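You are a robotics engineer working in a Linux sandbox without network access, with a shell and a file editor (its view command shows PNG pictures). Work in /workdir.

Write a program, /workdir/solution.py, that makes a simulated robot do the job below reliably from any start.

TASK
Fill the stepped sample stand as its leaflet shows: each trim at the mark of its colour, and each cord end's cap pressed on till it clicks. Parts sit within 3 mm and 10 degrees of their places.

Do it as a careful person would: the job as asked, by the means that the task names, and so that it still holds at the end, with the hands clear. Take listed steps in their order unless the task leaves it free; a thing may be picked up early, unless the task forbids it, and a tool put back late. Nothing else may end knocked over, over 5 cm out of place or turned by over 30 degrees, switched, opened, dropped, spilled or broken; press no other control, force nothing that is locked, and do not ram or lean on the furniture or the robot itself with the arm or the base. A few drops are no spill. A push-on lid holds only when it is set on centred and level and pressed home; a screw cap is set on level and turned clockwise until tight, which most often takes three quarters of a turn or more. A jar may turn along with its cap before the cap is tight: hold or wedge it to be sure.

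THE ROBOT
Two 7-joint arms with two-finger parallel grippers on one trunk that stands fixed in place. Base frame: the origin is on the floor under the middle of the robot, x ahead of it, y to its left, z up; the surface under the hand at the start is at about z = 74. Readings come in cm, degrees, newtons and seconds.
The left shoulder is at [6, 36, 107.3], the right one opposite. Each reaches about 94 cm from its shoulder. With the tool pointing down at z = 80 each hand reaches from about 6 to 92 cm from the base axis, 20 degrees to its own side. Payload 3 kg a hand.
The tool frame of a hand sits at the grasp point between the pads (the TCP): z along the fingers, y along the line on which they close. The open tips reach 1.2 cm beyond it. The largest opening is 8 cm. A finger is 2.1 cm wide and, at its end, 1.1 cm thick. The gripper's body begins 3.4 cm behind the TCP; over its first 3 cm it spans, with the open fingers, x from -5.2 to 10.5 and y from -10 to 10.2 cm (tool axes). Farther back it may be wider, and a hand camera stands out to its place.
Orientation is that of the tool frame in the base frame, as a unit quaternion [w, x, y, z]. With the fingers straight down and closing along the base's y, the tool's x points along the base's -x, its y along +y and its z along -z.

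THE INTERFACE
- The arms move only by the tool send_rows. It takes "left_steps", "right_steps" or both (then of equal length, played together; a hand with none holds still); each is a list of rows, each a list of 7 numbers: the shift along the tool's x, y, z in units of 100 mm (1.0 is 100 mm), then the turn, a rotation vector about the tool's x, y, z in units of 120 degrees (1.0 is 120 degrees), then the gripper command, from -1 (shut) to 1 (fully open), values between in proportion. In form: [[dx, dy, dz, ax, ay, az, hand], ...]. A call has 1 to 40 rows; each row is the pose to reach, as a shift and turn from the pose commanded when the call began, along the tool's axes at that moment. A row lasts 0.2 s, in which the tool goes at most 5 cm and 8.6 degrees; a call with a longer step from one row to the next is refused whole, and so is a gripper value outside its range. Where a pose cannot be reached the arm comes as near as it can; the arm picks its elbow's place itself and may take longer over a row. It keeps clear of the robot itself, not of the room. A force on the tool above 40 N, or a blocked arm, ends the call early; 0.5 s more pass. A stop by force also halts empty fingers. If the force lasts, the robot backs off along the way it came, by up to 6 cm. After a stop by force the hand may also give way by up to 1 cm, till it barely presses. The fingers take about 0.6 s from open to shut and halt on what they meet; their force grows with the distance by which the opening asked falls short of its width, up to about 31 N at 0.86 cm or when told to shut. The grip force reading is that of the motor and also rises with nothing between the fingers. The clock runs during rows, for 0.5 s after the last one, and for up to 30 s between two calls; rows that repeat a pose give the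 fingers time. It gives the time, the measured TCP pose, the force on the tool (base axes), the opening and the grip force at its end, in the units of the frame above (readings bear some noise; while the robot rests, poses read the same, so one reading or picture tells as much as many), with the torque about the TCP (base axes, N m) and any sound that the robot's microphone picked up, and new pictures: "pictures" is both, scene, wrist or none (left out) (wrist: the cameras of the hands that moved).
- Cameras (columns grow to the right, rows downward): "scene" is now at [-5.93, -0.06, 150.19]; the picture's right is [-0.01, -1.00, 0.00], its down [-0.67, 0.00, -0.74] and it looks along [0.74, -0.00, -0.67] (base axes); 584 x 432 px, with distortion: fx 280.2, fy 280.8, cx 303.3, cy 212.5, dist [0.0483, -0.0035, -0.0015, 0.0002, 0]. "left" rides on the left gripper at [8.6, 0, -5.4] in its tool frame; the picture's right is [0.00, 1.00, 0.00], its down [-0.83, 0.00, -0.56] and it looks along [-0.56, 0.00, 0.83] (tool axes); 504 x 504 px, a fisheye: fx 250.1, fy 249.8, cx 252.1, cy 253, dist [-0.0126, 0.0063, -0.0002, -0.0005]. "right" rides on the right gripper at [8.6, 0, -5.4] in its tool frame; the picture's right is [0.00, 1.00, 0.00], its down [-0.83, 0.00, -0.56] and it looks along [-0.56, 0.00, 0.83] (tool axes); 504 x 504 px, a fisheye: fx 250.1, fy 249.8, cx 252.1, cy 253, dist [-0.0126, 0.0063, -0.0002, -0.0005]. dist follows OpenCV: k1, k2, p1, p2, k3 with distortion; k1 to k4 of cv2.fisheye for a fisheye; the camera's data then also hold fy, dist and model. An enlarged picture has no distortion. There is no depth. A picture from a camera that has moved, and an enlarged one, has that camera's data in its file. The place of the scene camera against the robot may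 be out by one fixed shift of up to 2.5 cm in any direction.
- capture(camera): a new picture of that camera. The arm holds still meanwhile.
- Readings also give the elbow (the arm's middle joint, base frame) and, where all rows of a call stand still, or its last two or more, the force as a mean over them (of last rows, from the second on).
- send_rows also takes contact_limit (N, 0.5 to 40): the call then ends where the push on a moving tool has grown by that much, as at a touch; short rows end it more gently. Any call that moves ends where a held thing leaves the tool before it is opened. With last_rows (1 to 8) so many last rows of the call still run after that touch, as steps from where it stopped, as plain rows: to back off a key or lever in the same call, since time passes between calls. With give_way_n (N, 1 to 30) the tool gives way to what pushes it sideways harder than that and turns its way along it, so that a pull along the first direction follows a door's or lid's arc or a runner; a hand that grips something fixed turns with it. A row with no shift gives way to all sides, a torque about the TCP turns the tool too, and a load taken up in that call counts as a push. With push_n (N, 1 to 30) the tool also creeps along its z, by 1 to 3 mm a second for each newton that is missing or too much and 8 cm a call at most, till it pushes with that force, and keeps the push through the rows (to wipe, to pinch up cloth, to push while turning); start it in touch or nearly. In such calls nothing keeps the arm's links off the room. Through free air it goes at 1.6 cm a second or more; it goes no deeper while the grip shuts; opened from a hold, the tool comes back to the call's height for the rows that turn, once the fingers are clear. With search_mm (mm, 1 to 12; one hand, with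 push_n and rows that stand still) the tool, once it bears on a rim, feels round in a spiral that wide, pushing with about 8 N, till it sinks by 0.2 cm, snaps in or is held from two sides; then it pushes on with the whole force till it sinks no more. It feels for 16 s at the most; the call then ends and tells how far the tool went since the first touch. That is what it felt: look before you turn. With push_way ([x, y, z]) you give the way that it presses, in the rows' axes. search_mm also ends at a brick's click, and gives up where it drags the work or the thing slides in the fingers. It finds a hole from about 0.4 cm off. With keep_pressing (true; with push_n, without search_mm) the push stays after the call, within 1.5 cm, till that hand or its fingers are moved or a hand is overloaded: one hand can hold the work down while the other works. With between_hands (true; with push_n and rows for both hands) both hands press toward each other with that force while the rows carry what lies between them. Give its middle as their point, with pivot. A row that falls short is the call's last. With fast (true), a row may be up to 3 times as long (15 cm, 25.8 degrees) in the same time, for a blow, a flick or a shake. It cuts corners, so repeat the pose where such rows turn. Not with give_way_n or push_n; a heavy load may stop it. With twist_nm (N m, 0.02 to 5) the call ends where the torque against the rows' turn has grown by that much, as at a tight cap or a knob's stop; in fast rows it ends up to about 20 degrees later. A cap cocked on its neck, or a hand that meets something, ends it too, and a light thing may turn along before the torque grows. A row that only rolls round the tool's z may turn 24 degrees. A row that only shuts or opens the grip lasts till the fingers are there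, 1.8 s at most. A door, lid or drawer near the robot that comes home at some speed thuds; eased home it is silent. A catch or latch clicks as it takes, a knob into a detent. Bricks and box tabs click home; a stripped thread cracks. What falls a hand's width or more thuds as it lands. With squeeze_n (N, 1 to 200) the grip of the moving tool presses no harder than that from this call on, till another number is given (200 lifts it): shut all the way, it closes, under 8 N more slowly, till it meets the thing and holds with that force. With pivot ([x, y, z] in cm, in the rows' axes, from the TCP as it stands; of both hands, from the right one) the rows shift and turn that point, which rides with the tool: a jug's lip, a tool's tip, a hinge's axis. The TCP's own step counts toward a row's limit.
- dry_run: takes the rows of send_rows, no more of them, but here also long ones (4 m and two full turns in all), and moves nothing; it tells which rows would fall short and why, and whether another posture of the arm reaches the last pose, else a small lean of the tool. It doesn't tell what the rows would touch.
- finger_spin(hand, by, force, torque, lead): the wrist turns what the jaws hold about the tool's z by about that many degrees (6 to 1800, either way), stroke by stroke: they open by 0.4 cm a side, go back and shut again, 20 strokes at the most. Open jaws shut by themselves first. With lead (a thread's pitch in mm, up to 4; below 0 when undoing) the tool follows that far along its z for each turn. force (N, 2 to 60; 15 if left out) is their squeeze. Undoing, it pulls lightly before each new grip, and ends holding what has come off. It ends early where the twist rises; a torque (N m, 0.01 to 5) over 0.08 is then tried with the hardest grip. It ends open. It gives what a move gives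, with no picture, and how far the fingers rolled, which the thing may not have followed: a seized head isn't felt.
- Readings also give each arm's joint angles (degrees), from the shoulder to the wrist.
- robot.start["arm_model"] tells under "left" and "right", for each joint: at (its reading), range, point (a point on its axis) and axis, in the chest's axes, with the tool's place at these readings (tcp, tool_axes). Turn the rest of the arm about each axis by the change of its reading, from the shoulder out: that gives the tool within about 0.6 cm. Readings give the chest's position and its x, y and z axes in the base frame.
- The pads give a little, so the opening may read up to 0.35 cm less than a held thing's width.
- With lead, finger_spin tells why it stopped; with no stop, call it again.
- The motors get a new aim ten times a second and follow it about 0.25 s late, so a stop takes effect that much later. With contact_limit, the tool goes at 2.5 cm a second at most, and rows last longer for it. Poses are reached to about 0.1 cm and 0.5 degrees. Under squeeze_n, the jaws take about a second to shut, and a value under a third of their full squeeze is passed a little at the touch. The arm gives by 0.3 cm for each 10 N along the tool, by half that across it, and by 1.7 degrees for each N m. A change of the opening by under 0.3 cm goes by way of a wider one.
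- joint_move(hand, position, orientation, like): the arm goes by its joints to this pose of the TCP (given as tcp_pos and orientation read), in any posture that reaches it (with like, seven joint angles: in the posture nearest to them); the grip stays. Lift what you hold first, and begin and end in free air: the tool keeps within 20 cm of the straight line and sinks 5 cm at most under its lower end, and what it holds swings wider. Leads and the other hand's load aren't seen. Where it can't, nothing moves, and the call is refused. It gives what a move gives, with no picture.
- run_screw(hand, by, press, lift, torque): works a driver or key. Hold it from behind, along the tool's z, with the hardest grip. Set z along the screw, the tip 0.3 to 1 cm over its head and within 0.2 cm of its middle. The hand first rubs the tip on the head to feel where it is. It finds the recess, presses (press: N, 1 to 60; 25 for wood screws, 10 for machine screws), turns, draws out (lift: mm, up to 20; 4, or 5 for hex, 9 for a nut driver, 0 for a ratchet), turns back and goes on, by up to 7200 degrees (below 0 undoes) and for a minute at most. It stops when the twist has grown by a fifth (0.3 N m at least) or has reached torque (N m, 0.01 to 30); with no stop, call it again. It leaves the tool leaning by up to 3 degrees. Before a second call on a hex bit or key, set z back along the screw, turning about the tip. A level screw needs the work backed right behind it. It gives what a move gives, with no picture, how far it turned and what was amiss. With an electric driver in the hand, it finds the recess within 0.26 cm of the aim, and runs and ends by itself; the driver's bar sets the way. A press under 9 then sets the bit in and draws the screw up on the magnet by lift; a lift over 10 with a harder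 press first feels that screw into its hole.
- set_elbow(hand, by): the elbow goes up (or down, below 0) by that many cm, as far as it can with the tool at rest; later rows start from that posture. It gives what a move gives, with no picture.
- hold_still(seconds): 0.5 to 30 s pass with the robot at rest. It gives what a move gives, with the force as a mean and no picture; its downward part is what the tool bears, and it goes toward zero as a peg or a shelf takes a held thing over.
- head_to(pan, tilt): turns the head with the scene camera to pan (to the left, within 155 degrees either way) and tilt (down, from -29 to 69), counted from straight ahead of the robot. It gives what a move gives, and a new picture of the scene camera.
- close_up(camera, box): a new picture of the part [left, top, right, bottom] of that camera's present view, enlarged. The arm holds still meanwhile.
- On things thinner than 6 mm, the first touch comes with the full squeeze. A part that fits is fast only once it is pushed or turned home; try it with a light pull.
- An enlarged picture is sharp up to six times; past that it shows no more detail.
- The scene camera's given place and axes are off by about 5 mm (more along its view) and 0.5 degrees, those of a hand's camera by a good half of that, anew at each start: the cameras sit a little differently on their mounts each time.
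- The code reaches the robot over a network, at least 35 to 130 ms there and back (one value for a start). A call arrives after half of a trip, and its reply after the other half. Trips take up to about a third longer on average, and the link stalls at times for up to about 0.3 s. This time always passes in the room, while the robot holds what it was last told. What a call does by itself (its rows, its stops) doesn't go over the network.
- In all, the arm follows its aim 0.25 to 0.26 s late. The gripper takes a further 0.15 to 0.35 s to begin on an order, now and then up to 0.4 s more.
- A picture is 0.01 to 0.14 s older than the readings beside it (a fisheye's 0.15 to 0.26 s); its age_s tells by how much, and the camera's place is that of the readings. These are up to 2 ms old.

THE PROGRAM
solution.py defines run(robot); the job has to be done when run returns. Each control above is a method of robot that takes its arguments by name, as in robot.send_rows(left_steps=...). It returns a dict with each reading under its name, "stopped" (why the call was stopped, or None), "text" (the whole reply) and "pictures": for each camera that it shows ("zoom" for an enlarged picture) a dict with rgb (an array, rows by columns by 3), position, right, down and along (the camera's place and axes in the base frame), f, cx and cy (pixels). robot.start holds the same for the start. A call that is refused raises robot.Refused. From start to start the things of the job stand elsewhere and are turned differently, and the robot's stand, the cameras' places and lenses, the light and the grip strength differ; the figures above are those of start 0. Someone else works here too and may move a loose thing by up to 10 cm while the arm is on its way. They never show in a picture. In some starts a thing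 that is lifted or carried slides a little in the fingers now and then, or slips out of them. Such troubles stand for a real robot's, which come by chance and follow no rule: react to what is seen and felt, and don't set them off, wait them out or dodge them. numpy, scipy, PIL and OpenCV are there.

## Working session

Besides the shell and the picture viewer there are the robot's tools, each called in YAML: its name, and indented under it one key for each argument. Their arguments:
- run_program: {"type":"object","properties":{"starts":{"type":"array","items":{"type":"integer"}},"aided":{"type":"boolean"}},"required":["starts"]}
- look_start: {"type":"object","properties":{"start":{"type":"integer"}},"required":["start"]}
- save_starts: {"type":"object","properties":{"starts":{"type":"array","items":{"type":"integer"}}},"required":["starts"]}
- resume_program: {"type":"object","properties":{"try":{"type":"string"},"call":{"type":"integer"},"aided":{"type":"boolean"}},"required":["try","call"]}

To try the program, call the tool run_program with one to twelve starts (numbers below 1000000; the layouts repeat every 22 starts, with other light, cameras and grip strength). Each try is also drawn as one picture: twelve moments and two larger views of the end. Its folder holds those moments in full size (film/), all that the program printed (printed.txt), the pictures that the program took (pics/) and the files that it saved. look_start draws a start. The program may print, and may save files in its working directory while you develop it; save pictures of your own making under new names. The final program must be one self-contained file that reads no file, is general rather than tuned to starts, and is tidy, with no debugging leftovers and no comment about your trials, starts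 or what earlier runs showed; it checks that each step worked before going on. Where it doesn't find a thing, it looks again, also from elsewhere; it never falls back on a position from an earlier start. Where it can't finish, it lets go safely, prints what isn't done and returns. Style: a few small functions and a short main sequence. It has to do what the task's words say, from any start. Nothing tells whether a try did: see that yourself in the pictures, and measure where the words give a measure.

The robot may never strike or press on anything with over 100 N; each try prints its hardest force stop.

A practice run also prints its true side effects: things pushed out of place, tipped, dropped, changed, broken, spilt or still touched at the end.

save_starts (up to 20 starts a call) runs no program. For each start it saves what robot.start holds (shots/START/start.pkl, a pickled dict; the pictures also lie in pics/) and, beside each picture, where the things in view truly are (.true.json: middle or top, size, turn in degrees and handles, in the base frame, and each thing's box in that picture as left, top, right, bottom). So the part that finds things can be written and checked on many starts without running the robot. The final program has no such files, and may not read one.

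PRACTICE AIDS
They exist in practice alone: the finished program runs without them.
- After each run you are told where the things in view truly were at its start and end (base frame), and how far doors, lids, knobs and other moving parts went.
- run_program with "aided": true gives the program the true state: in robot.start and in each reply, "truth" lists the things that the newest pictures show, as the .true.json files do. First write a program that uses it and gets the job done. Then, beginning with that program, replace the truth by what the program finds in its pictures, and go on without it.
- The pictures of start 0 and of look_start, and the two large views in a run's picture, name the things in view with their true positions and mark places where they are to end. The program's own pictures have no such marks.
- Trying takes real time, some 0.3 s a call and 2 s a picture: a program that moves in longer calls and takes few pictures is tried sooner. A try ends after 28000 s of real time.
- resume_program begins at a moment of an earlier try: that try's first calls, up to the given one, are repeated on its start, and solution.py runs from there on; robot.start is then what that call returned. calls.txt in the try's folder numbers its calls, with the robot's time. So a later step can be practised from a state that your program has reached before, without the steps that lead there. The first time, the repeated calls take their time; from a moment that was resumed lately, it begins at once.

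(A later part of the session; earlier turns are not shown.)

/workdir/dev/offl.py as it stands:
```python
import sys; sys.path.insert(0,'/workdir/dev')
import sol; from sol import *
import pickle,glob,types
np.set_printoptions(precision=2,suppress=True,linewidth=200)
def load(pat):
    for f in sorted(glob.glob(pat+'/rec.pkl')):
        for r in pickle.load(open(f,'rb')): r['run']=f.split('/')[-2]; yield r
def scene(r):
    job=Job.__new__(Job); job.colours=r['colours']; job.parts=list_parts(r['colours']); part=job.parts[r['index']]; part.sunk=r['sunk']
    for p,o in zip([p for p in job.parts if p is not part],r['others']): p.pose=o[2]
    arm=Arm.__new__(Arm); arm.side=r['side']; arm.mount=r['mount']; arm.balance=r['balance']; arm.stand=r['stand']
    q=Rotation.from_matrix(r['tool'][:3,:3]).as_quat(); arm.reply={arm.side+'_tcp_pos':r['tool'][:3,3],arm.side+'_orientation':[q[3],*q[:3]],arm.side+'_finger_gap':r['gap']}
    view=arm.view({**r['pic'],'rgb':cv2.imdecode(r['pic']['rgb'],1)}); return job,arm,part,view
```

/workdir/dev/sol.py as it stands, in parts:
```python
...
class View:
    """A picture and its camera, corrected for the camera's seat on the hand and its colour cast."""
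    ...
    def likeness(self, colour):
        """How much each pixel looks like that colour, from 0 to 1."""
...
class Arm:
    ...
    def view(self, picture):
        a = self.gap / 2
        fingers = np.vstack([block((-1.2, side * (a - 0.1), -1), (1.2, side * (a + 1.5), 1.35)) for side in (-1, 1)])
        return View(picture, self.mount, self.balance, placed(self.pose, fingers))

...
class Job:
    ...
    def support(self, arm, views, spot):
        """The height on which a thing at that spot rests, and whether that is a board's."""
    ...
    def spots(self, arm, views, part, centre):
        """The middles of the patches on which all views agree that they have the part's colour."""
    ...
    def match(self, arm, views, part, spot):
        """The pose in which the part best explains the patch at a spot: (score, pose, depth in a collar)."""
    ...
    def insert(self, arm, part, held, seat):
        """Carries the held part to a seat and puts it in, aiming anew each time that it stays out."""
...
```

run_program:
  starts: [0,1,2,3,4,5]
  aided: true

```text
start 0: the program ran to its end; ended at 279 s after 153 calls; force stops 0; side effects: none; picture: runs/015_start0/film.png
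truly, at the start (base frame, cm): d-ring middle [67.8, 25.7, 76.2], turned -69.0 degrees; d-ring middle [74.7, 36.5, 76.3], turned -69.0 degrees; d-ring middle [82.3, 31.3, 76.4], turned -69.0 degrees; d-ring middle [65.0, 32.8, 76.6], turned -69.0 degrees; strap slider middle [77.5, 29.4, 76.3], turned -69.0 degrees; strap slider middle [69.9, 34.6, 76.3], turned -69.0 degrees; strap slider middle [79.6, 38.4, 76.3], turned -69.0 degrees; cord end bell middle [80.9, -34.7, 76.2], turned -106.0 degrees; cord end bell middle [83.7, -24.7, 76.2], turned -106.0 degrees; cord end bell middle [82.3, -29.7, 76.2], turned -106.0 degrees; cord bead middle [67.4, -11.2, 75.1], turned -85.0 degrees; cord bead middle [67.9, -3.3, 75.1], turned -69.0 degrees; cord bead middle [64.3, 1.5, 75.1], turned -128.0 degrees; cord end cap middle [76.2, -27.9, 75.8], turned -106.0 degrees; cord end cap middle [74.7, -32.9, 75.8], turned -106.0 degrees; cord end cap middle [77.6, -22.9, 75.8], turned -106.0 degrees
truly, at the end (base frame, cm): d-ring middle [88.7, 12.8, 80.1], turned -90.0 degrees; d-ring middle [88.7, 6.5, 80.2], turned -90.0 degrees; d-ring middle [82.2, 31.4, 76.4], turned -69.0 degrees; d-ring middle [88.7, -8.2, 80.5], turned -90.0 degrees; strap slider middle [77.4, 29.5, 76.3], turned -69.0 degrees; strap slider middle [79.4, 38.4, 76.3], turned -69.0 degrees; cord end bell middle [80.9, -34.7, 76.2], turned -106.0 degrees; cord end bell middle [83.7, -24.7, 76.2], turned -106.0 degrees; cord end bell middle [82.3, -29.7, 76.2], turned -106.0 degrees; cord bead middle [67.4, -11.2, 75.1], turned -85.0 degrees; cord bead middle [67.9, -3.3, 75.1], turned -69.0 degrees; cord bead middle [64.3, 1.5, 75.1], turned -128.0 degrees; cord end cap middle [76.2, -27.9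, 75.8], turned -106.0 degrees; cord end cap middle [74.7, -32.9, 75.8], turned -106.0 degrees; cord end cap middle [77.6, -22.9, 75.8], turned -106.0 degrees; trim board middle [73.6, 32.0, 74.8], turned -69.0 degrees
green D-ring: the fingers did not get round it
blue D-ring: the fingers did not get round it
blue D-ring: the fingers did not get round it
abort

start 1: the program ran to its end; ended at 279 s after 151 calls; force stops 0; side effects: none; picture: runs/015_start1/film.png
truly, at the start (base frame, cm): d-ring middle [67.9, 31.9, 76.2], turned -103.0 degrees; d-ring middle [79.8, 36.9, 76.3], turned -103.0 degrees; d-ring middle [83.1, 28.3, 76.4], turned -103.0 degrees; d-ring middle [69.7, 39.3, 76.6], turned -103.0 degrees; strap slider middle [78.1, 29.5, 76.3], turned -103.0 degrees; strap slider middle [74.8, 38.1, 76.3], turned -103.0 degrees; strap slider middle [84.9, 35.7, 76.3], turned -103.0 degrees; cord end bell middle [77.6, -31.5, 76.2], turned -83.0 degrees; cord end bell middle [76.3, -21.2, 76.2], turned -83.0 degrees; cord end bell middle [76.9, -26.4, 76.2], turned -83.0 degrees; cord bead middle [62.3, 5.5, 75.1], turned -104.0 degrees; cord bead middle [65.0, 12.2, 75.1], turned -71.0 degrees; cord bead middle [66.9, -4.5, 75.1], turned -93.0 degrees; cord end cap middle [70.6, -27.2, 75.8], turned -83.0 degrees; cord end cap middle [71.2, -32.3, 75.8], turned -83.0 degrees; cord end cap middle [69.9, -22.0, 75.8], turned -83.0 degrees
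truly, at the end (base frame, cm): d-ring middle [88.7, 12.8, 80.1], turned -90.0 degrees; d-ring middle [88.7, 6.4, 80.2], turned -90.0 degrees; d-ring middle [83.0, 28.2, 76.4], turned -103.0 degrees; d-ring middle [88.7, -8.3, 80.5], turned -90.0 degrees; strap slider middle [77.9, 29.4, 76.3], turned -103.0 degrees; strap slider middle [84.8, 35.6, 76.3], turned -103.0 degrees; cord end bell middle [77.6, -31.5, 76.2], turned -83.0 degrees; cord end bell middle [76.3, -21.2, 76.2], turned -83.0 degrees; cord end bell middle [76.9, -26.4, 76.2], turned -83.0 degrees; cord bead middle [62.3, 5.5, 75.1], turned -104.0 degrees; cord bead middle [65.0, 12.2, 75.1], turned -71.0 degrees; cord bead middle [66.9, -4.5, 75.1], turned -93.0 degrees; cord end cap middle [70.6, -27.2, 75.8], turned -83.0 degrees; cord end cap middle [71.2, -32.3, 75.8], turned -83.0 degrees; cord end cap middle [69.9, -22.0, 75.8], turned -83.0 degrees; trim board middle [76.3, 33.7, 74.8], turned -103.0 degrees
blue D-ring: the fingers did not get round it
blue D-ring: the fingers did not get round it
blue D-ring: the fingers did not get round it
abort

start 2: the program ran to its end; ended at 673 s after 363 calls; force stops 0; side effects: none; picture: runs/015_start2/film.png
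truly, at the start (base frame, cm): d-ring middle [60.3, 24.5, 76.2], turned -87.0 degrees; d-ring middle [70.3, 32.6, 76.3], turned -87.0 degrees; d-ring middle [75.8, 25.3, 76.4], turned -87.0 degrees; d-ring middle [59.9, 32.1, 76.6], turned -87.0 degrees; strap slider middle [70.6, 25.0, 76.3], turned -87.0 degrees; strap slider middle [65.1, 32.4, 76.3], turned -87.0 degrees; strap slider middle [75.5, 32.9, 76.3], turned -87.0 degrees; cord end bell middle [71.2, -30.5, 76.2], turned -108.0 degrees; cord end bell middle [74.4, -20.6, 76.2], turned -108.0 degrees; cord end bell middle [72.8, -25.6, 76.2], turned -108.0 degrees; cord bead middle [62.2, -4.5, 75.1], turned -110.0 degrees; cord bead middle [65.4, 14.0, 75.1], turned -68.0 degrees; cord bead middle [65.0, 7.1, 75.1], turned -126.0 degrees; cord end cap middle [66.7, -23.6, 75.8], turned -108.0 degrees; cord end cap middle [65.1, -28.6, 75.8], turned -108.0 degrees; cord end cap middle [68.3, -18.7, 75.8], turned -108.0 degrees
truly, at the end (base frame, cm): d-ring middle [88.7, 12.7, 80.1], turned -91.0 degrees; d-ring middle [88.7, 6.4, 80.2], turned -90.0 degrees; d-ring middle [88.7, -0.6, 80.3], turned -90.0 degrees; d-ring middle [88.7, -8.2, 80.5], turned -90.0 degrees; strap slider middle [83.2, 10.8, 78.6], turned -90.0 degrees; strap slider middle [83.2, 2.4, 78.6], turned -90.0 degrees; strap slider middle [83.2, -6.7, 78.6], turned -90.0 degrees; cord end bell middle [77.3, 14.0, 76.9], turned -95.0 degrees; cord end bell middle [77.3, 9.2, 76.9], turned -78.0 degrees; cord end bell middle [77.3, 4.4, 76.9], turned -101.0 degrees; cord bead middle [77.3, -0.8, 76.7], turned -94.0 degrees; cord bead middle [77.3, -5.6, 76.7], turned -63.0 degrees; cord bead middle [77.3, -10.5, 76.7], turned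 -126.0 degrees; cord end cap middle [77.3, 14.0, 78.6], turned -87.0 degrees; cord end cap middle [77.3, 9.2, 78.6], turned -129.0 degrees; cord end cap middle [77.3, 4.4, 78.6], turned -101.0 degrees
blue D-ring: the fingers did not get round it

start 3: the program ran to its end; ended at 286 s after 153 calls; force stops 0; side effects: none; picture: runs/015_start3/film.png
truly, at the start (base frame, cm): d-ring middle [69.3, 34.7, 76.2], turned -120.0 degrees; d-ring middle [82.1, 36.0, 76.3], turned -120.0 degrees; d-ring middle [82.7, 26.9, 76.4], turned -120.0 degrees; d-ring middle [73.1, 41.3, 76.6], turned -120.0 degrees; strap slider middle [78.2, 29.5, 76.3], turned -120.0 degrees; strap slider middle [77.6, 38.7, 76.3], turned -120.0 degrees; strap slider middle [86.6, 33.4, 76.3], turned -120.0 degrees; cord end bell middle [82.2, -36.1, 76.2], turned -113.0 degrees; cord end bell middle [86.3, -26.5, 76.2], turned -113.0 degrees; cord end bell middle [84.3, -31.3, 76.2], turned -113.0 degrees; cord bead middle [65.4, -5.3, 75.1], turned -78.0 degrees; cord bead middle [67.3, 15.7, 75.1], turned -115.0 degrees; cord bead middle [66.1, -0.7, 75.1], turned -65.0 degrees; cord end cap middle [78.4, -28.8, 75.8], turned -113.0 degrees; cord end cap middle [76.3, -33.6, 75.8], turned -113.0 degrees; cord end cap middle [80.4, -24.0, 75.8], turned -113.0 degrees
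truly, at the end (base frame, cm): d-ring middle [88.9, 12.8, 80.1], turned -90.0 degrees; d-ring middle [88.9, 6.4, 80.2], turned -90.0 degrees; d-ring middle [82.7, 26.9, 76.4], turned -120.0 degrees; d-ring middle [88.8, -8.2, 80.5], turned -90.0 degrees; strap slider middle [78.2, 29.5, 76.3], turned -120.0 degrees; strap slider middle [77.6, 38.7, 76.3], turned -120.0 degrees; strap slider middle [86.6, 33.4, 76.3], turned -120.0 degrees; cord end bell middle [82.2, -36.1, 76.2], turned -113.0 degrees; cord end bell middle [86.3, -26.5, 76.2], turned -113.0 degrees; cord end bell middle [84.3, -31.3, 76.2], turned -113.0 degrees; cord bead middle [65.4, -5.3, 75.1], turned -78.0 degrees; cord bead middle [67.3, 15.7, 75.1], turned -115.0 degrees; cord bead middle [66.1, -0.7, 75.1], turned -65.0 degrees; cord end cap middle [78.4, -28.8, 75.8], turned -113.0 degrees; cord end cap middle [76.3, -33.6, 75.8], turned -113.0 degrees; cord end cap middle [80.4, -24.0, 75.8], turned -113.0 degrees
red D-ring: it slipped out
red D-ring: it is not to be seen
red D-ring: it is not to be seen
abort

start 4: the program ran to its end; ended at 272 s after 152 calls; force stops 0; side effects: none; picture: runs/015_start4/film.png
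truly, at the start (base frame, cm): d-ring middle [64.7, 32.8, 76.2], turned -120.0 degrees; d-ring middle [77.5, 34.2, 76.3], turned -120.0 degrees; d-ring middle [78.2, 25.0, 76.4], turned -120.0 degrees; d-ring middle [68.5, 39.4, 76.6], turned -120.0 degrees; strap slider middle [73.7, 27.6, 76.3], turned -120.0 degrees; strap slider middle [73.0, 36.8, 76.3], turned -120.0 degrees; strap slider middle [82.0, 31.6, 76.3], turned -120.0 degrees; cord end bell middle [77.0, -27.8, 76.2], turned -89.0 degrees; cord end bell middle [76.8, -17.4, 76.2], turned -89.0 degrees; cord end bell middle [76.9, -22.6, 76.2], turned -89.0 degrees; cord bead middle [70.5, -10.3, 75.1], turned -116.0 degrees; cord bead middle [69.7, 12.5, 75.1], turned -98.0 degrees; cord bead middle [69.2, -4.5, 75.1], turned -65.0 degrees; cord end cap middle [70.5, -22.7, 75.8], turned -89.0 degrees; cord end cap middle [70.6, -27.9, 75.8], turned -89.0 degrees; cord end cap middle [70.4, -17.5, 75.8], turned -89.0 degrees
truly, at the end (base frame, cm): d-ring middle [88.7, 12.6, 80.1], turned -90.0 degrees; d-ring middle [88.6, 6.3, 80.2], turned -90.0 degrees; d-ring middle [78.2, 25.0, 76.4], turned -120.0 degrees; d-ring middle [88.6, -8.4, 80.5], turned -90.0 degrees; strap slider middle [73.7, 27.6, 76.3], turned -120.0 degrees; strap slider middle [82.0, 31.6, 76.3], turned -120.0 degrees; cord end bell middle [77.0, -27.8, 76.2], turned -89.0 degrees; cord end bell middle [76.8, -17.4, 76.2], turned -89.0 degrees; cord end bell middle [76.9, -22.6, 76.2], turned -89.0 degrees; cord bead middle [70.5, -10.3, 75.1], turned -116.0 degrees; cord bead middle [69.7, 12.5, 75.1], turned -98.0 degrees; cord bead middle [69.2, -4.5, 75.1], turned -65.0 degrees; cord end cap middle [70.5, -22.7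, 75.8], turned -89.0 degrees; cord end cap middle [70.6, -27.9, 75.8], turned -89.0 degrees; cord end cap middle [70.4, -17.5, 75.8], turned -89.0 degrees; trim board middle [73.4, 32.2, 74.8], turned -120.0 degrees
green D-ring: the fingers did not get round it
blue D-ring: the fingers did not get round it
blue D-ring: the fingers did not get round it
abort

start 5: the program ran to its end; ended at 345 s after 192 calls; force stops 0; side effects: none; picture: runs/015_start5/film.png
truly, at the start (base frame, cm): d-ring middle [69.6, 28.2, 76.2], turned -107.0 degrees; d-ring middle [81.7, 32.5, 76.3], turned -107.0 degrees; d-ring middle [84.5, 23.8, 76.4], turned -107.0 degrees; d-ring middle [71.7, 35.5, 76.6], turned -107.0 degrees; strap slider middle [79.6, 25.3, 76.3], turned -107.0 degrees; strap slider middle [76.7, 34.0, 76.3], turned -107.0 degrees; strap slider middle [86.7, 31.1, 76.3], turned -107.0 degrees; cord end bell middle [71.6, -27.8, 76.2], turned -77.0 degrees; cord end bell middle [69.3, -17.7, 76.2], turned -77.0 degrees; cord end bell middle [70.4, -22.7, 76.2], turned -77.0 degrees; cord bead middle [70.6, -6.4, 75.1], turned -76.0 degrees; cord bead middle [70.3, 15.0, 75.1], turned -64.0 degrees; cord bead middle [69.5, 3.4, 75.1], turned -53.0 degrees; cord end cap middle [64.2, -24.2, 75.8], turned -77.0 degrees; cord end cap middle [65.4, -29.2, 75.8], turned -77.0 degrees; cord end cap middle [63.0, -19.1, 75.8], turned -77.0 degrees
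truly, at the end (base frame, cm): d-ring middle [88.3, 13.1, 80.1], turned -89.0 degrees; d-ring middle [88.4, 6.6, 80.2], turned -89.0 degrees; d-ring middle [88.5, -0.3, 80.3], turned -89.0 degrees; d-ring middle [88.5, -7.9, 80.5], turned -89.0 degrees; strap slider middle [79.3, 25.4, 76.4], turned -107.0 degrees; strap slider middle [76.7, 34.1, 76.3], turned -107.0 degrees; strap slider middle [86.7, 31.0, 76.3], turned -107.0 degrees; cord end bell middle [71.6, -27.8, 76.2], turned -77.0 degrees; cord end bell middle [69.3, -17.7, 76.2], turned -77.0 degrees; cord end bell middle [70.4, -22.7, 76.2], turned -77.0 degrees; cord bead middle [70.6, -6.4, 75.1], turned -76.0 degrees; cord bead middle [70.3, 15.0, 75.1], turned -64.0 degrees; cord bead middle [69.5, 3.4, 75.1], turned -53.0 degrees; cord end cap middle [64.2, -24.2, 75.8], turned -77.0 degrees; cord end cap middle [65.4, -29.2, 75.8], turned -77.0 degrees; cord end cap middle [63.0, -19.1, 75.8], turned -77.0 degrees
blue D-ring: the fingers did not get round it
yellow slider: it is not to be seen
yellow slider: it is not to be seen
abort
```

```bash
cd /workdir && for s in 0 4; do echo == $s; grep -v "stand\|true\|survey" runs/015_start$s/dbg.txt | cut -c1-170 | tail -42 | head -34; done
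```

```text
== 0
#72    OFF right [ 0.44  0.21 -0.01] [-0.17 -0.04 -0.05]
#74    look green D-ring sc 0.83 d [ 0.01 -0.04  0.  ] [ 0.   0.  -3.5] at [83.31 -6.56 77.13] gap 6.17
#75    OFF right [0.41 0.18 0.05] [-0.26 -0.17  0.17]
#76    guard True [0.19 0.11 0.14]
#77    grip 4.89 [83.73 -6.51 79.88] F [-0.7 -2.4 -0.2]
#79    OFF right [ 0.37 -0.06  0.29] [ 0.15 -0.11 -0.03]
#81    held green D-ring sc 0.94 d [ 0.05  0.03 -0.  ] [0.2 0.8 0.3] at [89.16 -8.29 80.94] gap 4.89
#83    stop right row 32 (right hand): F limit [] [89.2  -8.15 81.46] F [0.3 0.3 0.3] gap 4.89
#83    LOWER green D-ring True [0.12 0.09 0.06] F [0.3 0.3 0.3]  []
#88    look green D-ring sc 0.86 d [-0.01 -0.04  0.  ] [ 0.   0.  -0.1] at [88.79 -8.27 78.63] gap 5.87
#88 route black D-ring 0.95 left pitch 26 from [67.81 25.73 74.83] 20 to [13.7 11.   3.2] 0 t 167.4
#92    look black D-ring sc 0.82 d [-0.04 -0.01  0.  ] [ 0.   0.  -0.3] at [67.77 25.71 74.83] gap 4.2
#94    guard True [0.08 0.19 0.17]
#95    grip 2.87 [68.25 26.05 77.58] F [ 0.8  0.1 -0.6]
#99    held black D-ring sc 0.89 d [-0.18  0.1   0.  ] [-0.1 -0.7  0.1] at [88.64 19.62 80.92] gap 2.87
#101    guard True [0.16 0.02 0.84]
#101    LOWER black D-ring True [0.16 0.02 0.04] F [ 0.7 -1.4  8.6]  []
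#103    OFF left [ 0.04  0.03 -0.66] [ 0.52 -0.47 -0.23]
#104    OFF left [-0.07 -0.14 -0.44] [ 0.06 -0.34 -0.22]
#106    look black D-ring sc 0.79 d [-0.02 -0.02  0.  ] [0.  0.  0.6] at [88.66 12.82 78.74] gap 3.92
#106 route red D-ring 0.89 left pitch 38 from [74.74 36.59 74.83] 20 to [13.7  4.6  3.2] 0 t 201.9
#109    look red D-ring sc 0.74 d [-0.04 -0.01  0.  ] [0.  0.  1.2] at [74.7  36.57 74.83] gap 4.71
#111    guard True [-0.06 -0.1  -0.3 ]
#112    grip 3.42 [74.74 36.51 77.23] F [-0.2  0.2  2.2]
#116    held red D-ring sc 0.92 d [ 0.01 -0.05  0.  ] [-0.2 -0.4  0. ] at [89.03  6.42 80.66] gap 3.42
#118    stop left row 21 (left hand): F limit [] [88.74  6.48 81.71] F [-0.9 -0.5  0.4] gap 3.42
#119    stop left row 3 (left hand): it sank and bears again, or is held from two sides; cmd is now the measured one [] [88.72  6.45 81.14] F [ 0.1 -1.1  0.6] gap 3.42
#119    LOWER red D-ring True [-0.06 -0.04 -0.09] F [ 0.1 -1.1  0.6]  [' [-0.03, -0.02, -0.59]']
#124    look red D-ring sc 0.87 d [-0.04 -0.01  0.  ] [0. 0. 0.] at [88.65  6.47 78.73] gap 4.42
#124 route blue D-ring 0.10 left pitch 52 from [82.34 31.32 74.83] 22 to [13.7 -2.4  3.2] -0 t 231.3
#127    look blue D-ring sc 0.87 d [-0.16  0.12  0.  ] [ 0.   0.  -0.2] at [82.15 31.37 74.83] gap 5.4
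#129    stop left row 17 (left hand): F limit [] [81.78 31.23 78.13] F [-1.1  0.2  1.1] gap 5.4
#131 shift TROUBLE the fingers did not get round it
#135 route blue D-ring 0.11 left pitch 52 from [82.17 31.47 74.83] 22 to [13.7 -2.4  3.2] -0 t 246.6
== 4
#58    held green D-ring sc 0.90 d [ 0.01 -0.07  0.  ] [-0.3  1.3 -0.1] at [83.12 -6.66 79.19] gap 4.92
#60    stop left row 32 (left hand): F limit [] [82.92 -6.7  79.66] F [-0.5 -0.2  0.8] gap 4.92
#60    LOWER green D-ring True [-0.07 -0.06 -0.04] F [-0.5 -0.2  0.8]  []
#65    look green D-ring sc 0.86 d [-0.02 -0.04  0.  ] [ 0.   0.  -0.1] at [83.21 -6.66 77.12] gap 5.91
#65 route green D-ring 0.93 right pitch 34 from [83.23 -6.61 77.12] -0 to [ 13.7 -10.    3.2] 0 t 116.2
#69    look green D-ring sc 0.91 d [ 0.01 -0.19  0.  ] [ 0.   0.  -0.5] at [83.23 -6.8  77.12] gap 6.19
#71    guard True [ 0.28 -0.08  0.18]
#72    OFF right [0.33 0.11 1.04] [0.35 0.21 0.22]
#72    grip 0.03 [83.84 -6.72 80.85] F [ 2.3  1.3 11.3]
#73    OFF right [0.4  0.09 1.1 ] [0.35 0.1  0.22]
#74 shift TROUBLE the fingers did not get round it
#87 route green D-ring 0.92 right pitch 34 from [83.31 -6.65 77.17] 5 to [ 13.7 -10.    3.2] 0 t 160.2
#89    OFF right [ 0.41 -0.2  -0.01] [-0.03 -0.36 -0.03]
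#91    look green D-ring sc 0.84 d [-0.22 -0.17  0.  ] [ 0.   0.  -5.3] at [83.11 -6.83 77.17] gap 6.14
#93    guard True [ 0.16 -0.06  0.2 ]
#94    grip 4.84 [83.44 -6.76 80.04] F [ 0.4  2.8 -0.2]
#98    held green D-ring sc 0.93 d [ 0.   -0.07 -0.  ] [-0.2  0.1  0.1] at [88.66 -8.55 80.73] gap 4.84
#100    stop right row 31 (right hand): F limit [] [89.   -8.39 81.65] F [-0.6  0.8  1.3] gap 4.81
#100    LOWER green D-ring True [ 0.1  -0.04  0.09] F [-0.6  0.8  1.3]  []
#105    look green D-ring sc 0.86 d [-0.04 -0.03  0.  ] [0. 0. 0.] at [88.56 -8.54 78.65] gap 5.91
#105 route red D-ring 0.87 left pitch 38 from [77.55 34.25 74.87] -29 to [13.7  4.6  3.2] 0 t 192.1
#107    OFF left [-0.34  0.11 -0.35] [-0.11 -0.2  -0.07]
#109    look red D-ring sc 0.76 d [-0.05 -0.05  0.  ] [ 0.   0.  -1.2] at [77.49 34.23 74.87] gap 4.68
#111    guard True [-0.14  0.04 -0.21]
#112    grip 3.44 [77.42 34.23 77.32] F [-0.2 -0.3 -0.1]
#116    held red D-ring sc 0.92 d [ 0.01 -0.02  0.  ] [-0.1 -0.8  0.3] at [88.67  6.3  80.76] gap 3.44
#118    stop left row 31 (left hand): F limit [] [88.55  6.31 81.11] F [-0.3  0.2  0.5] gap 3.44
#118    LOWER red D-ring True [-0.09  0.03 -0.11] F [-0.3  0.2  0.5]  []
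#123    look red D-ring sc 0.91 d [-0.11 -0.06  0.  ] [ 0.   0.  -0.1] at [88.61  6.3  78.77] gap 4.42
#123 route blue D-ring 0.05 left pitch 52 from [78.25 25.06 74.87] -29 to [13.7 -2.4  3.2] 0 t 225.3
#126    look blue D-ring sc 0.90 d [-0.01 -0.05  0.  ] [ 0.   0.  -0.5] at [78.21 25.02 74.87] gap 5.41
#128    stop left row 17 (left hand): F limit [] [77.78 25.14 78.13] F [0.4 0.2 1. ] gap 5.41
#130 shift TROUBLE the fingers did not get round it
#134 route blue D-ring 0.08 left pitch 52 from [78.3  25.02 74.87] -30 to [13.7 -2.4  3.2] 0 t 240.4
```

```bash
cd /workdir && echo == 3; grep -v "stand\|survey" runs/015_start3/dbg.txt | cut -c1-200 | tail -17; echo == 5;  grep -v "stand\|true" runs/015_start5/dbg.txt | cut -c1-330 | tail -32 | grep -v "OFF\|look\|guard"; grep -h LOWER runs/015_start2/dbg.txt | cut -c1-150; tail -1 runs/015_start2/dbg.txt
```

```text
== 3
#84      true [-0.07  0.04  0.18] tilt 0 yaw 0.0
#84 route red D-ring 0.87 left pitch 38 from [82.12 36.09 74.83] -31 to [13.7  4.6  3.2] 0 t 152.8
#86    OFF left [-0.33  0.2   0.34] [-0.16 -0.24 -0.13]
#88    look red D-ring sc 0.77 d [-0.02 -0.05  0.  ] [0.  0.  1.1] at [82.08 36.05 74.83] gap 4.72
#88      true [ 0.02 -0.05  0.09] tilt 0 yaw -30.0
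#89    OFF left [-0.31  0.16  0.33] [-0.29 -0.19 -0.07]
#90    guard True [-0.29  0.02  0.17]
#91    grip 3.42 [81.88 36.06 77.65] F [ 0.1 -0.4  0.2]
#95    held red D-ring sc 0.92 d [-0.02 -0.07  0.  ] [-0.3  0.9 -0. ] at [88.42  6.45 80.87] gap 3.42
#95      true [ 0.05 -0.06  0.15] tilt 3 yaw 0.0
#97    stop left row 21 (left hand): F limit [] [88.3   6.24 82.58] F [-5.4 -0.8  7. ] gap 0.02
#98    stop left row 3 (left hand): it sank and bears again, or is held from two sides; cmd is now the measured one [] [87.68  6.23 82.02] F [-0.7  0.1  1.2] gap 0.02
#98    LOWER red D-ring False [-0.9  -0.16  0.45] F [-0.7  0.1  1.2]  [' [-0.65, -0.01, -0.56]']
#100 feel_foot TROUBLE it slipped out
#100 shift TROUBLE it slipped out
#153 ABORT at it is not to be seen
#153 end t 285.8 real 468
== 5
#103 route blue D-ring 0.24 left pitch 50 from [84.45 23.86 74.83] -17 to [13.7 -2.4  3.2] -0 t 197.7
#108    stop left row 18 (left hand): F limit [] [84.13 23.69 77.9 ] F [ 0.3 -0.1  0.8] gap 5.41
#110 shift TROUBLE the fingers did not get round it
#114 survey left (72, 31) [('blue D-ring', 84.4, 23.8, 74.8), ('orange slider', 79.4, 25.3, 74.8), ('purple slider', 76.6, 34.1, 74.8), ('orange bead', 70.2, 15.0, 73.9)]
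#114 route blue D-ring 0.16 left pitch 48 from [84.4  23.78 74.83] -17 to [13.7 -2.4  3.2] -0 t 213.1
#120    grip 4.09 [84.19 23.87 77.38] F [-0.9  0.1  0.4]
#124    held blue D-ring sc 0.92 d [-0.03 -0.02  0.  ] [-0.   1.2 -0.4] at [88.16 -0.28 80.73] gap 4.09
#126    stop left row 31 (left hand): F limit [] [88.17 -0.34 81.23] F [ 0.8 -0.8  0.6] gap 4.09
#126    LOWER blue D-ring True [ 0.01 -0.07 -0.05] F [ 0.8 -0.8  0.6]  []
#135 survey left (72, 31) [('orange slider', 79.4, 25.3, 74.8), ('purple slider', 76.6, 34.1, 74.8), ('orange bead', 70.2, 15.0, 73.9)]
#139 survey left (68, 9) [('orange slider', 79.4, 25.3, 74.8), ('green bead', 70.6, -6.4, 73.9), ('orange bead', 70.2, 15.0, 73.9), ('purple bead', 69.4, 3.4, 73.9)]
#144 survey right (72, -27) [('red bell', 71.6, -27.8, 74.7), ('blue bell', 69.3, -17.5, 74.7), ('yellow bell', 70.5, -22.7, 74.7), ('red cap', 64.1, -24.1, 74.7), ('blue cap', 65.3, -29.2, 74.7), ('yellow cap', 63.0, -19.0, 74.7), ('green bead', 70.6, -6.4, 73.9)]
#148 survey right (68, -7) [('red bell', 71.6, -27.8, 74.7), ('blue bell', 69.3, -17.5, 74.7), ('yellow bell', 70.5, -22.7, 74.7), ('red cap', 64.1, -24.1, 74.7), ('yellow cap', 63.0, -19.0, 74.7), ('green bead', 70.6, -6.4, 73.9), ('purple bead', 69.4, 3.4, 73.9)]
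#153 survey left (72, 31) [('orange slider', 79.1, 25.5, 74.8), ('purple slider', 76.7, 34.2, 74.8), ('orange bead', 70.2, 15.1, 73.9)]
#157 survey left (72, 31) [('orange slider', 79.1, 25.5, 74.8), ('purple slider', 76.7, 34.2, 74.8), ('orange bead', 70.2, 15.1, 73.9)]
#161 survey left (68, 9) [('orange slider', 79.1, 25.5, 74.8), ('green bead', 70.5, -6.4, 73.9), ('orange bead', 70.2, 15.1, 73.9), ('purple bead', 69.4, 3.4, 73.9)]
#166 survey right (72, -27) [('red bell', 71.6, -27.8, 74.7), ('blue bell', 69.3, -17.5, 74.7), ('yellow bell', 70.5, -22.7, 74.7), ('red cap', 64.1, -24.1, 74.7), ('blue cap', 65.3, -29.2, 74.7), ('yellow cap', 63.0, -19.0, 74.7), ('green bead', 70.5, -6.4, 73.9)]
#170 survey right (68, -7) [('red bell', 71.6, -27.8, 74.7), ('blue bell', 69.3, -17.5, 74.7), ('yellow bell', 70.5, -22.7, 74.7), ('red cap', 64.1, -24.1, 74.7), ('yellow cap', 63.0, -19.0, 74.7), ('green bead', 70.5, -6.4, 73.9), ('purple bead', 69.4, 3.4, 73.9)]
#175 survey left (72, 31) [('orange slider', 79.1, 25.5, 74.8), ('purple slider', 76.7, 34.1, 74.8), ('orange bead', 70.3, 15.0, 73.9)]
#179 survey left (72, 31) [('orange slider', 79.1, 25.5, 74.8), ('purple slider', 76.7, 34.1, 74.8), ('orange bead', 70.3, 15.0, 73.9)]
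#183 survey left (68, 9) [('orange slider', 79.1, 25.5, 74.8), ('green bead', 70.5, -6.4, 73.9), ('orange bead', 70.3, 15.0, 73.9), ('purple bead', 69.4, 3.4, 73.9)]
#188 survey right (72, -27) [('red bell', 71.7, -27.8, 74.7), ('blue bell', 69.4, -17.5, 74.7), ('yellow bell', 70.5, -22.7, 74.7), ('red cap', 64.2, -24.1, 74.7), ('blue cap', 65.4, -29.2, 74.7), ('yellow cap', 63.1, -19.0, 74.7), ('green bead', 70.5, -6.4, 73.9)]
#192 survey right (68, -7) [('red bell', 71.7, -27.8, 74.7), ('blue bell', 69.4, -17.5, 74.7), ('yellow bell', 70.5, -22.7, 74.7), ('red cap', 64.2, -24.1, 74.7), ('yellow cap', 63.1, -19.0, 74.7), ('green bead', 70.5, -6.4, 73.9), ('purple bead', 69.4, 3.4, 73.9)]
#192 ABORT at it is not to be seen
#192 end t 344.9 real 565
#49    LOWER green D-ring True [0.01 0.01 0.11] F [ 0.4 -0.7  1.2]  []
#68    LOWER black D-ring True [-0.18 -0.16 -0.22] F [-0.9  0.   0.9]  [' [-0.28, -0.14, -0.71]']
#85    LOWER red D-ring True [-0.06  0.02 -0.13] F [ 0.  -0.1  1.2]  []
#113    LOWER blue D-ring True [-0.05 -0.05  0.01] F [0.2 0.3 1.1]  []
#130    LOWER purple slider True [ 0.06 -0.03  0.12] F [ 0.1 -0.3  0.8]  []
#147    LOWER orange slider True [-0.07 -0.03 -0.03] F [-0.4  0.7  0.4]  []
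#164    LOWER yellow slider True [-0.05 -0.05 -0.04] F [-0.1 -0.8  0.7]  []
#186    LOWER red bell True [-0.07  0.08 -0.06] F [ 0.8 -0.4  0. ]  []
#203    LOWER yellow bell True [-0.03  0.09  0.06] F [-0.4 -0.6  0.3]  []
#220    LOWER blue bell True [-0.01  0.02 -0.03] F [0.7 0.4 0.5]  []
#237    LOWER blue cap True [ 0.06  0.07 -0.18] F [-1.6 -1.3  8.8] heard: snap []
#255    LOWER red cap False [ 0.06 -0.01 -0.06] F [-0.7  0.6  3.4]  ['ch: [0.03, -0.1, 0.02]']
#262    LOWER red cap False [ 0.05  0.   -0.04] F [ 0.1 -0.2  4.1]  ['uch: [0.03, 0.04, 0.0]']
#269    LOWER red cap False [-0.   -0.02 -0.09] F [ 0.7 -0.9  3.1]  [' [-0.05, -0.03, -0.01]']
#276    LOWER red cap True [ 0.18  0.   -0.13] F [-0.5 -0.3  1.2] heard: snap [': [0.13, -0.06, -0.05]']
#294    LOWER yellow cap True [-0.29 -0.03 -0.19] F [ 0.3 -0.9  0.6] heard: snap ['ch: [-0.22, -0.1, 0.0]']
#319    LOWER green bead True [-0.01  0.06  0.02] F [-0.6  0.4  0.8]  []
#336    LOWER purple bead True [0.01 0.   0.03] F [-0.5 -0.4  0.8]  []
#357    LOWER orange bead True [ 0.03  0.01 -0.09] F [-1.1  0.2  1.1]  []
#363 end t 672.7 real 1036
```

View /workdir/runs/015_start3/film.png

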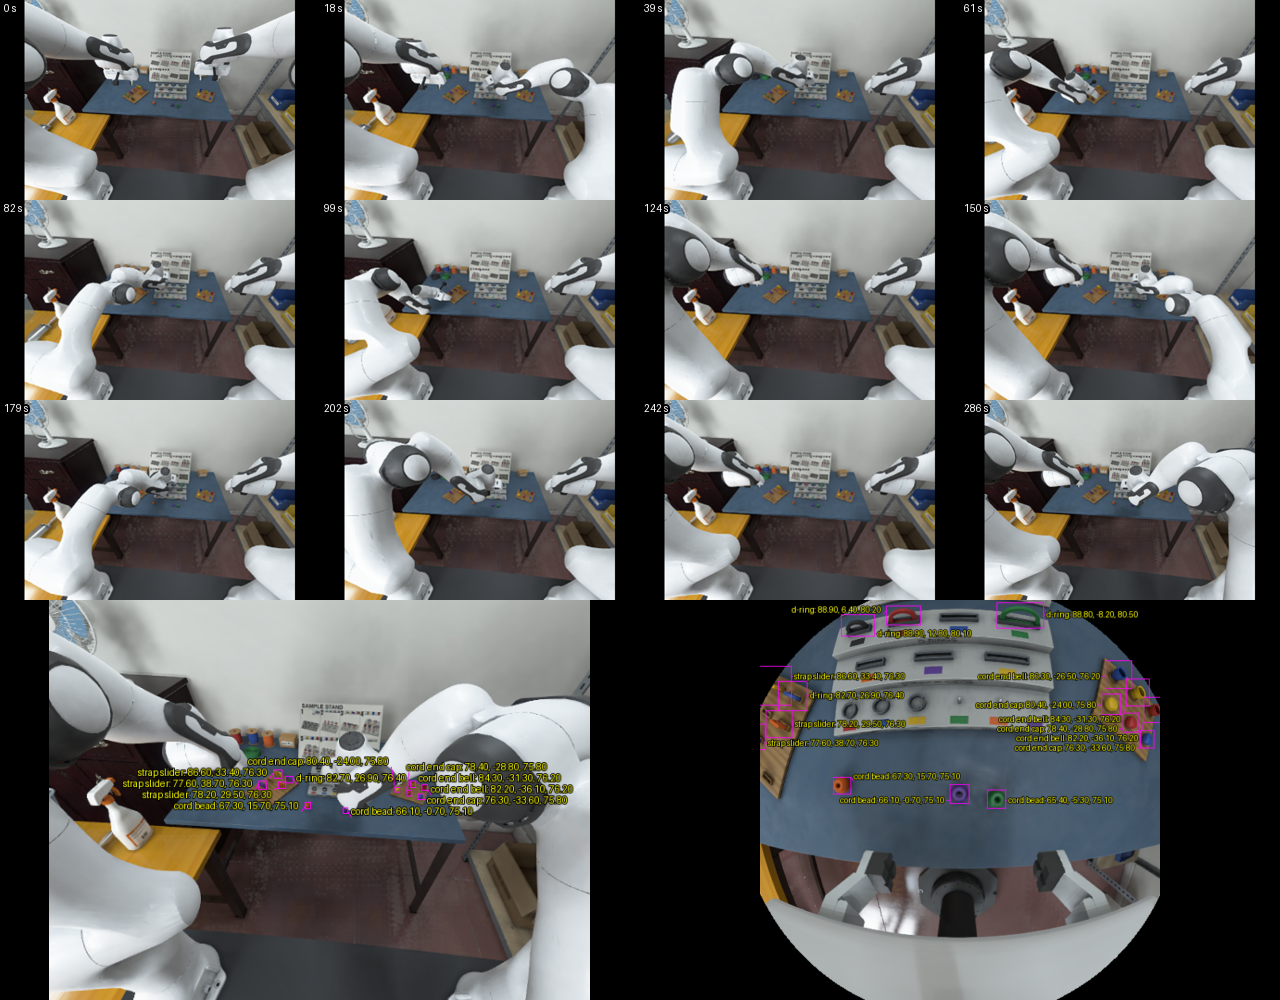

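```bash
cd /workdir && grep -v "stand\|survey\|OFF" runs/015_start2/dbg.txt | sed -n '/route blue cap/,/route green bead/p' | grep "route\|guard\|grip\|held\|true\|stop" | cut -c1-40,95-210 | head -0; grep -v "stand\|survey\|OFF" runs/015_start2/dbg.txt | sed -n '/route blue cap/,/route green bead/p' | sed 's/row [0-9]* (right hand): //; s/it sank and.*one//' | cut -c1-130 | head -48; grep survey runs/015_start5/dbg.txt | head -1 | cut -c1-400; ls runs/015_start5/pics | sed -n '1,200p' | tr '\n' ' ' | grep -o "1[3-4][0-9]_left.png" 
```

```text
#225 route blue cap 0.99 right pitch 24 from [ 65.14 -28.67  74.79] 0 to [2.28 7.4  2.2 ] 0 t 403.9
#228    look blue cap sc 0.95 d [-0.04  0.01  0.  ] [0. 0. 0.] at [ 65.1  -28.67  74.79] gap 3.4
#228      true [-0.    0.07  0.11] tilt 0 yaw -18.0
#230    guard True [-0.01  0.05 -0.07]
#231    grip 2.05 [ 65.56 -28.63  77.09] F [-0.5 -0.9 -1.7]
#235    held blue cap sc 0.93 d [-0.   -0.03  0.  ] [-0.1 -0.   0. ] at [74.24  9.15 79.51] gap 2.04
#235      true [0.06 0.05 0.19] tilt 1 yaw -39.0
#237    stop right  ['heard: snap'] [77.82  9.24 79.82] F [-1.6 -1.3  8.8] gap 2.05
#237    guard True [0.06 0.07 0.62]
#237    LOWER blue cap True [ 0.06  0.07 -0.18] F [-1.6 -1.3  8.8] heard: snap []
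#242    look blue cap sc 0.74 d [-0.    0.07  0.  ] [0. 0. 0.] at [77.34  9.14 77.71] gap 3.06
#242      true [-0.04  0.06 -0.01] tilt 0 yaw -39.0
#242 route red cap 0.90 right pitch 34 from [ 66.72 -23.69  74.79] 0 to [ 2.28 12.2   2.2 ] 23 t 433.4
#245    look red cap sc 0.92 d [-0.08  0.    0.  ] [0. 0. 0.] at [ 66.64 -23.69  74.79] gap 3.36
#245      true [0.06 0.09 0.11] tilt 0 yaw -18.0
#247    guard True [ 0.06  0.02 -0.18]
#248    grip 2.07 [ 66.89 -23.66  77.03] F [0.2 0.3 0.5]
#252    held red cap sc 0.95 d [ 0.01 -0.03  0.  ] [ 0.1  0.1 -0. ] at [74.31 13.95 79.25] gap 2.07
#252      true [-0.01  0.05  0.15] tilt 0 yaw 4.0
#254    stop right F limit [] [77.52 14.1  79.89] F [ 0.2 -0.5  0.8] gap 2.07
#255    stop right  [] [77.58 14.03 79.89] F [-0.7  0.6  3.4] gap 2.07
#255    LOWER red cap False [ 0.06 -0.01 -0.06] F [-0.7  0.6  3.4]  ['ch: [0.03, -0.1, 0.02]']
#259    held red cap sc 0.95 d [0.04 0.03 0.03] [ 0.   0.1 -0. ] at [74.46 13.99 79.41] gap 2.07
#259      true [0.03 0.11 0.19] tilt 1 yaw 4.0
#261    stop right F limit [] [77.57 13.99 79.88] F [-0.2  0.4  1.7] gap 2.07
#262    stop right  [] [77.54 14.02 79.87] F [ 0.1 -0.2  4.1] gap 2.07
#262    LOWER red cap False [ 0.05  0.   -0.04] F [ 0.1 -0.2  4.1]  ['uch: [0.03, 0.04, 0.0]']
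#266    held red cap sc 0.95 d [-0.07 -0.02  0.01] [ 0.1  0.1 -0. ] at [74.17 13.99 79.45] gap 2.07
#266      true [0.03 0.1  0.15] tilt 1 yaw 4.0
#268    stop right F limit [] [77.59 14.09 79.89] F [-0.4  0.8  1. ] gap 2.07
#269    stop right  [] [77.53 14.03 79.87] F [ 0.7 -0.9  3.1] gap 2.07
#269    LOWER red cap False [-0.   -0.02 -0.09] F [ 0.7 -0.9  3.1]  [' [-0.05, -0.03, -0.01]']
#273    held red cap sc 0.95 d [ 0.05 -0.01 -0.01] [ 0.   0.1 -0. ] at [74.35 13.77 79.22] gap 2.07
#273      true [0.06 0.13 0.08] tilt 1 yaw 4.0
#275    stop right F limit [] [77.53 14.16 79.88] F [-0.5 -0.1  1.3] gap 2.07
#276    stop right  ['heard: snap'] [77.66 14.04 79.82] F [-0.5 -0.3  1.2] gap 2.08
#276    LOWER red cap True [ 0.18  0.   -0.13] F [-0.5 -0.3  1.2] heard: snap [': [0.13, -0.06, -0.05]']
#281    look red cap sc 0.74 d [0.02 0.01 0.  ] [0. 0. 0.] at [77.32 13.87 77.72] gap 3.05
#281      true [-0.02  0.13 -0.02] tilt 0 yaw 3.0
#281 route yellow cap 0.96 right pitch 26 from [ 68.33 -18.72  74.79] 0 to [2.28 2.6  2.2 ] 8 t 522.1
#284    look yellow cap sc 0.92 d [-0.07 -0.01  0.  ] [0. 0. 0.] at [ 68.26 -18.73  74.79] gap 3.37
#284      true [0.04 0.03 0.11] tilt 0 yaw -18.0
#286    guard True [ 0.07 -0.06  0.03]
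#287    grip 2.07 [ 68.76 -18.78  77.08] F [-0.4 -0.2 -0.2]
#291    held yellow cap sc 0.94 d [-0.04 -0.09  0.  ] [-0.   0.  -0.1] at [73.9   4.27 79.35] gap 2.07
#291      true [0.1  0.03 0.25] tilt 0 yaw -10.0
#293    guard True [-0.07  0.07  0.61]
#294    stop right  ['heard: snap'] [77.54  4.37 79.81] F [ 0.3 -0.9  0.6] gap 2.07
#31 survey left (72, 31) [('black D-ring', 69.5, 28.3, 74.8), ('red D-ring', 81.6, 32.6, 74.8), ('blue D-ring', 84.4, 23.9, 74.8), ('green D-ring', 71.7, 35.6, 74.8), ('orange slider', 79.5, 25.3, 74.8), ('purple slider', 76.6, 34.1, 74.8), ('orange bead', 70.2, 15.0, 73.9)]
136_left.png
138_left.png
141_left.png
149_left.png
```

```bash
cd /workdir && rm -f /tmp/v.png; ls runs/015_start5/pics | tr '\n' ' ' | cut -c1-900; python3 - <<'EOF'
import cv2,numpy as np,glob,sys
sys.path.insert(0,'dev')
from sol import *
fs=sorted(glob.glob('runs/015_start5/pics/*_left.png'))
fs=[f for f in fs if 125<int(f.split('/')[-1][:3])<140][-4:]
print(fs)
out=[]
for f in fs[:3]:
    im=cv2.imread(f); v=View(dict(rgb=im[...,::-1].copy(),position=[0,0,0],right=[1,0,0],down=[0,1,0],along=[0,0,1]))
    out.append(np.vstack([im[:300],cv2.cvtColor(np.uint8(v.likeness('yellow')*255),8)[:300]]))
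cv2.imwrite('/tmp/v.png',np.hstack(out))
EOF
```

```text
000_left.json 000_left.png 000_right.json 000_right.png 000_scene.json 000_scene.png 005_right.json 005_right.png 007_right.json 007_right.png 010_right.json 010_right.png 012_right.json 012_right.png 015_right.json 015_right.png 017_right.json 017_right.png 021_left.json 021_left.png 024_left.json 024_left.png 026_left.json 026_left.png 029_left.json 029_left.png 031_left.json 031_left.png 033_left.json 033_left.png 036_left.json 036_left.png 038_left.json 038_left.png 041_left.json 041_left.png 042_zoom.json 042_zoom.png 050_left.json 050_left.png 051_zoom.json 051_zoom.png 058_left.json 058_left.png 059_zoom.json 059_zoom.png 062_left.json 062_left.png 063_zoom.json 063_zoom.png 071_left.json 071_left.png 072_zoom.json 072_zoom.png 079_left.json 079_left.png 080_zoom.json 080_zoom.png 084_right.json 084_right.png 085_zoom.json 085_zoom.png 092_right.json 092_right.png 093_zoom.json 09
['runs/015_start5/pics/128_left.png', 'runs/015_start5/pics/136_left.png', 'runs/015_start5/pics/138_left.png']
```

View /tmp/v.png

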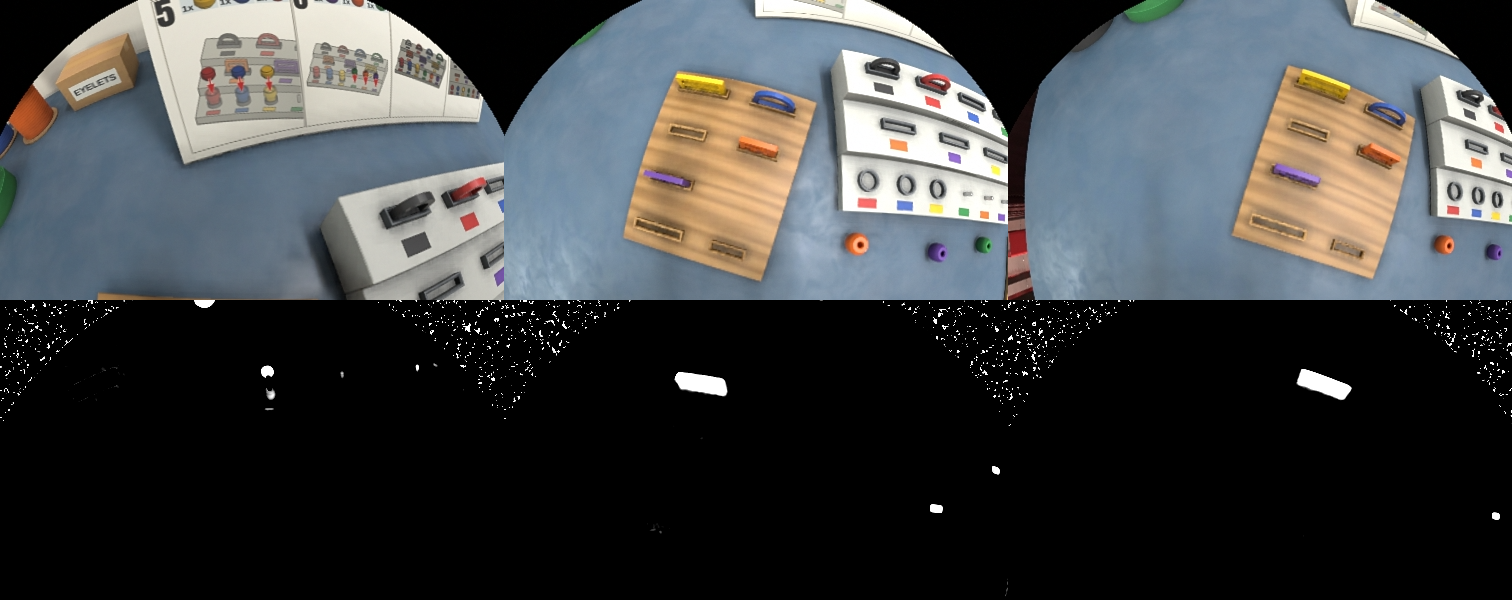

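```bash
cd /workdir && cat runs/015_start5/pics/136_left.json | tr -d ' \n' | cut -c1-600; echo; cat >> dev/offl.py <<'EOF'
import json
def picture(f):
    d=json.load(open(f[:-4]+'.json')); d=dict(d.get('camera',d)); d['rgb']=cv2.imread(f)[...,::-1].copy(); return d
EOF
python3 - <<'EOF'
import sys; sys.path.insert(0,'/workdir/dev')
from offl import *
r=list(load('runs/015_start5'))[-1]; job,arm,part,view=scene(r)
views=[arm.view(picture('runs/015_start5/pics/%d_left.png'%k)) for k in (136,138)]
part=job.parts[6]; print(part)
import sol
for s in job.spots(arm,views,part,(72,31)): print(s,job.support(arm,views,s),job.match(arm,views,part,s)[0])
EOF
```

```text
{"position":[73.34,25.2,99.42],"right":[0.0022,-1.0,0.0004],"down":[-0.9863,-0.0021,0.1651],"along":[-0.1651,-0.0008,-0.9863],"f":250.1,"cx":252.1,"cy":253.0,"fy":249.8,"dist":[-0.0126,0.0063,-0.0002,-0.0005],"model":"fisheye","age_s":0.19}

yellow slider
```

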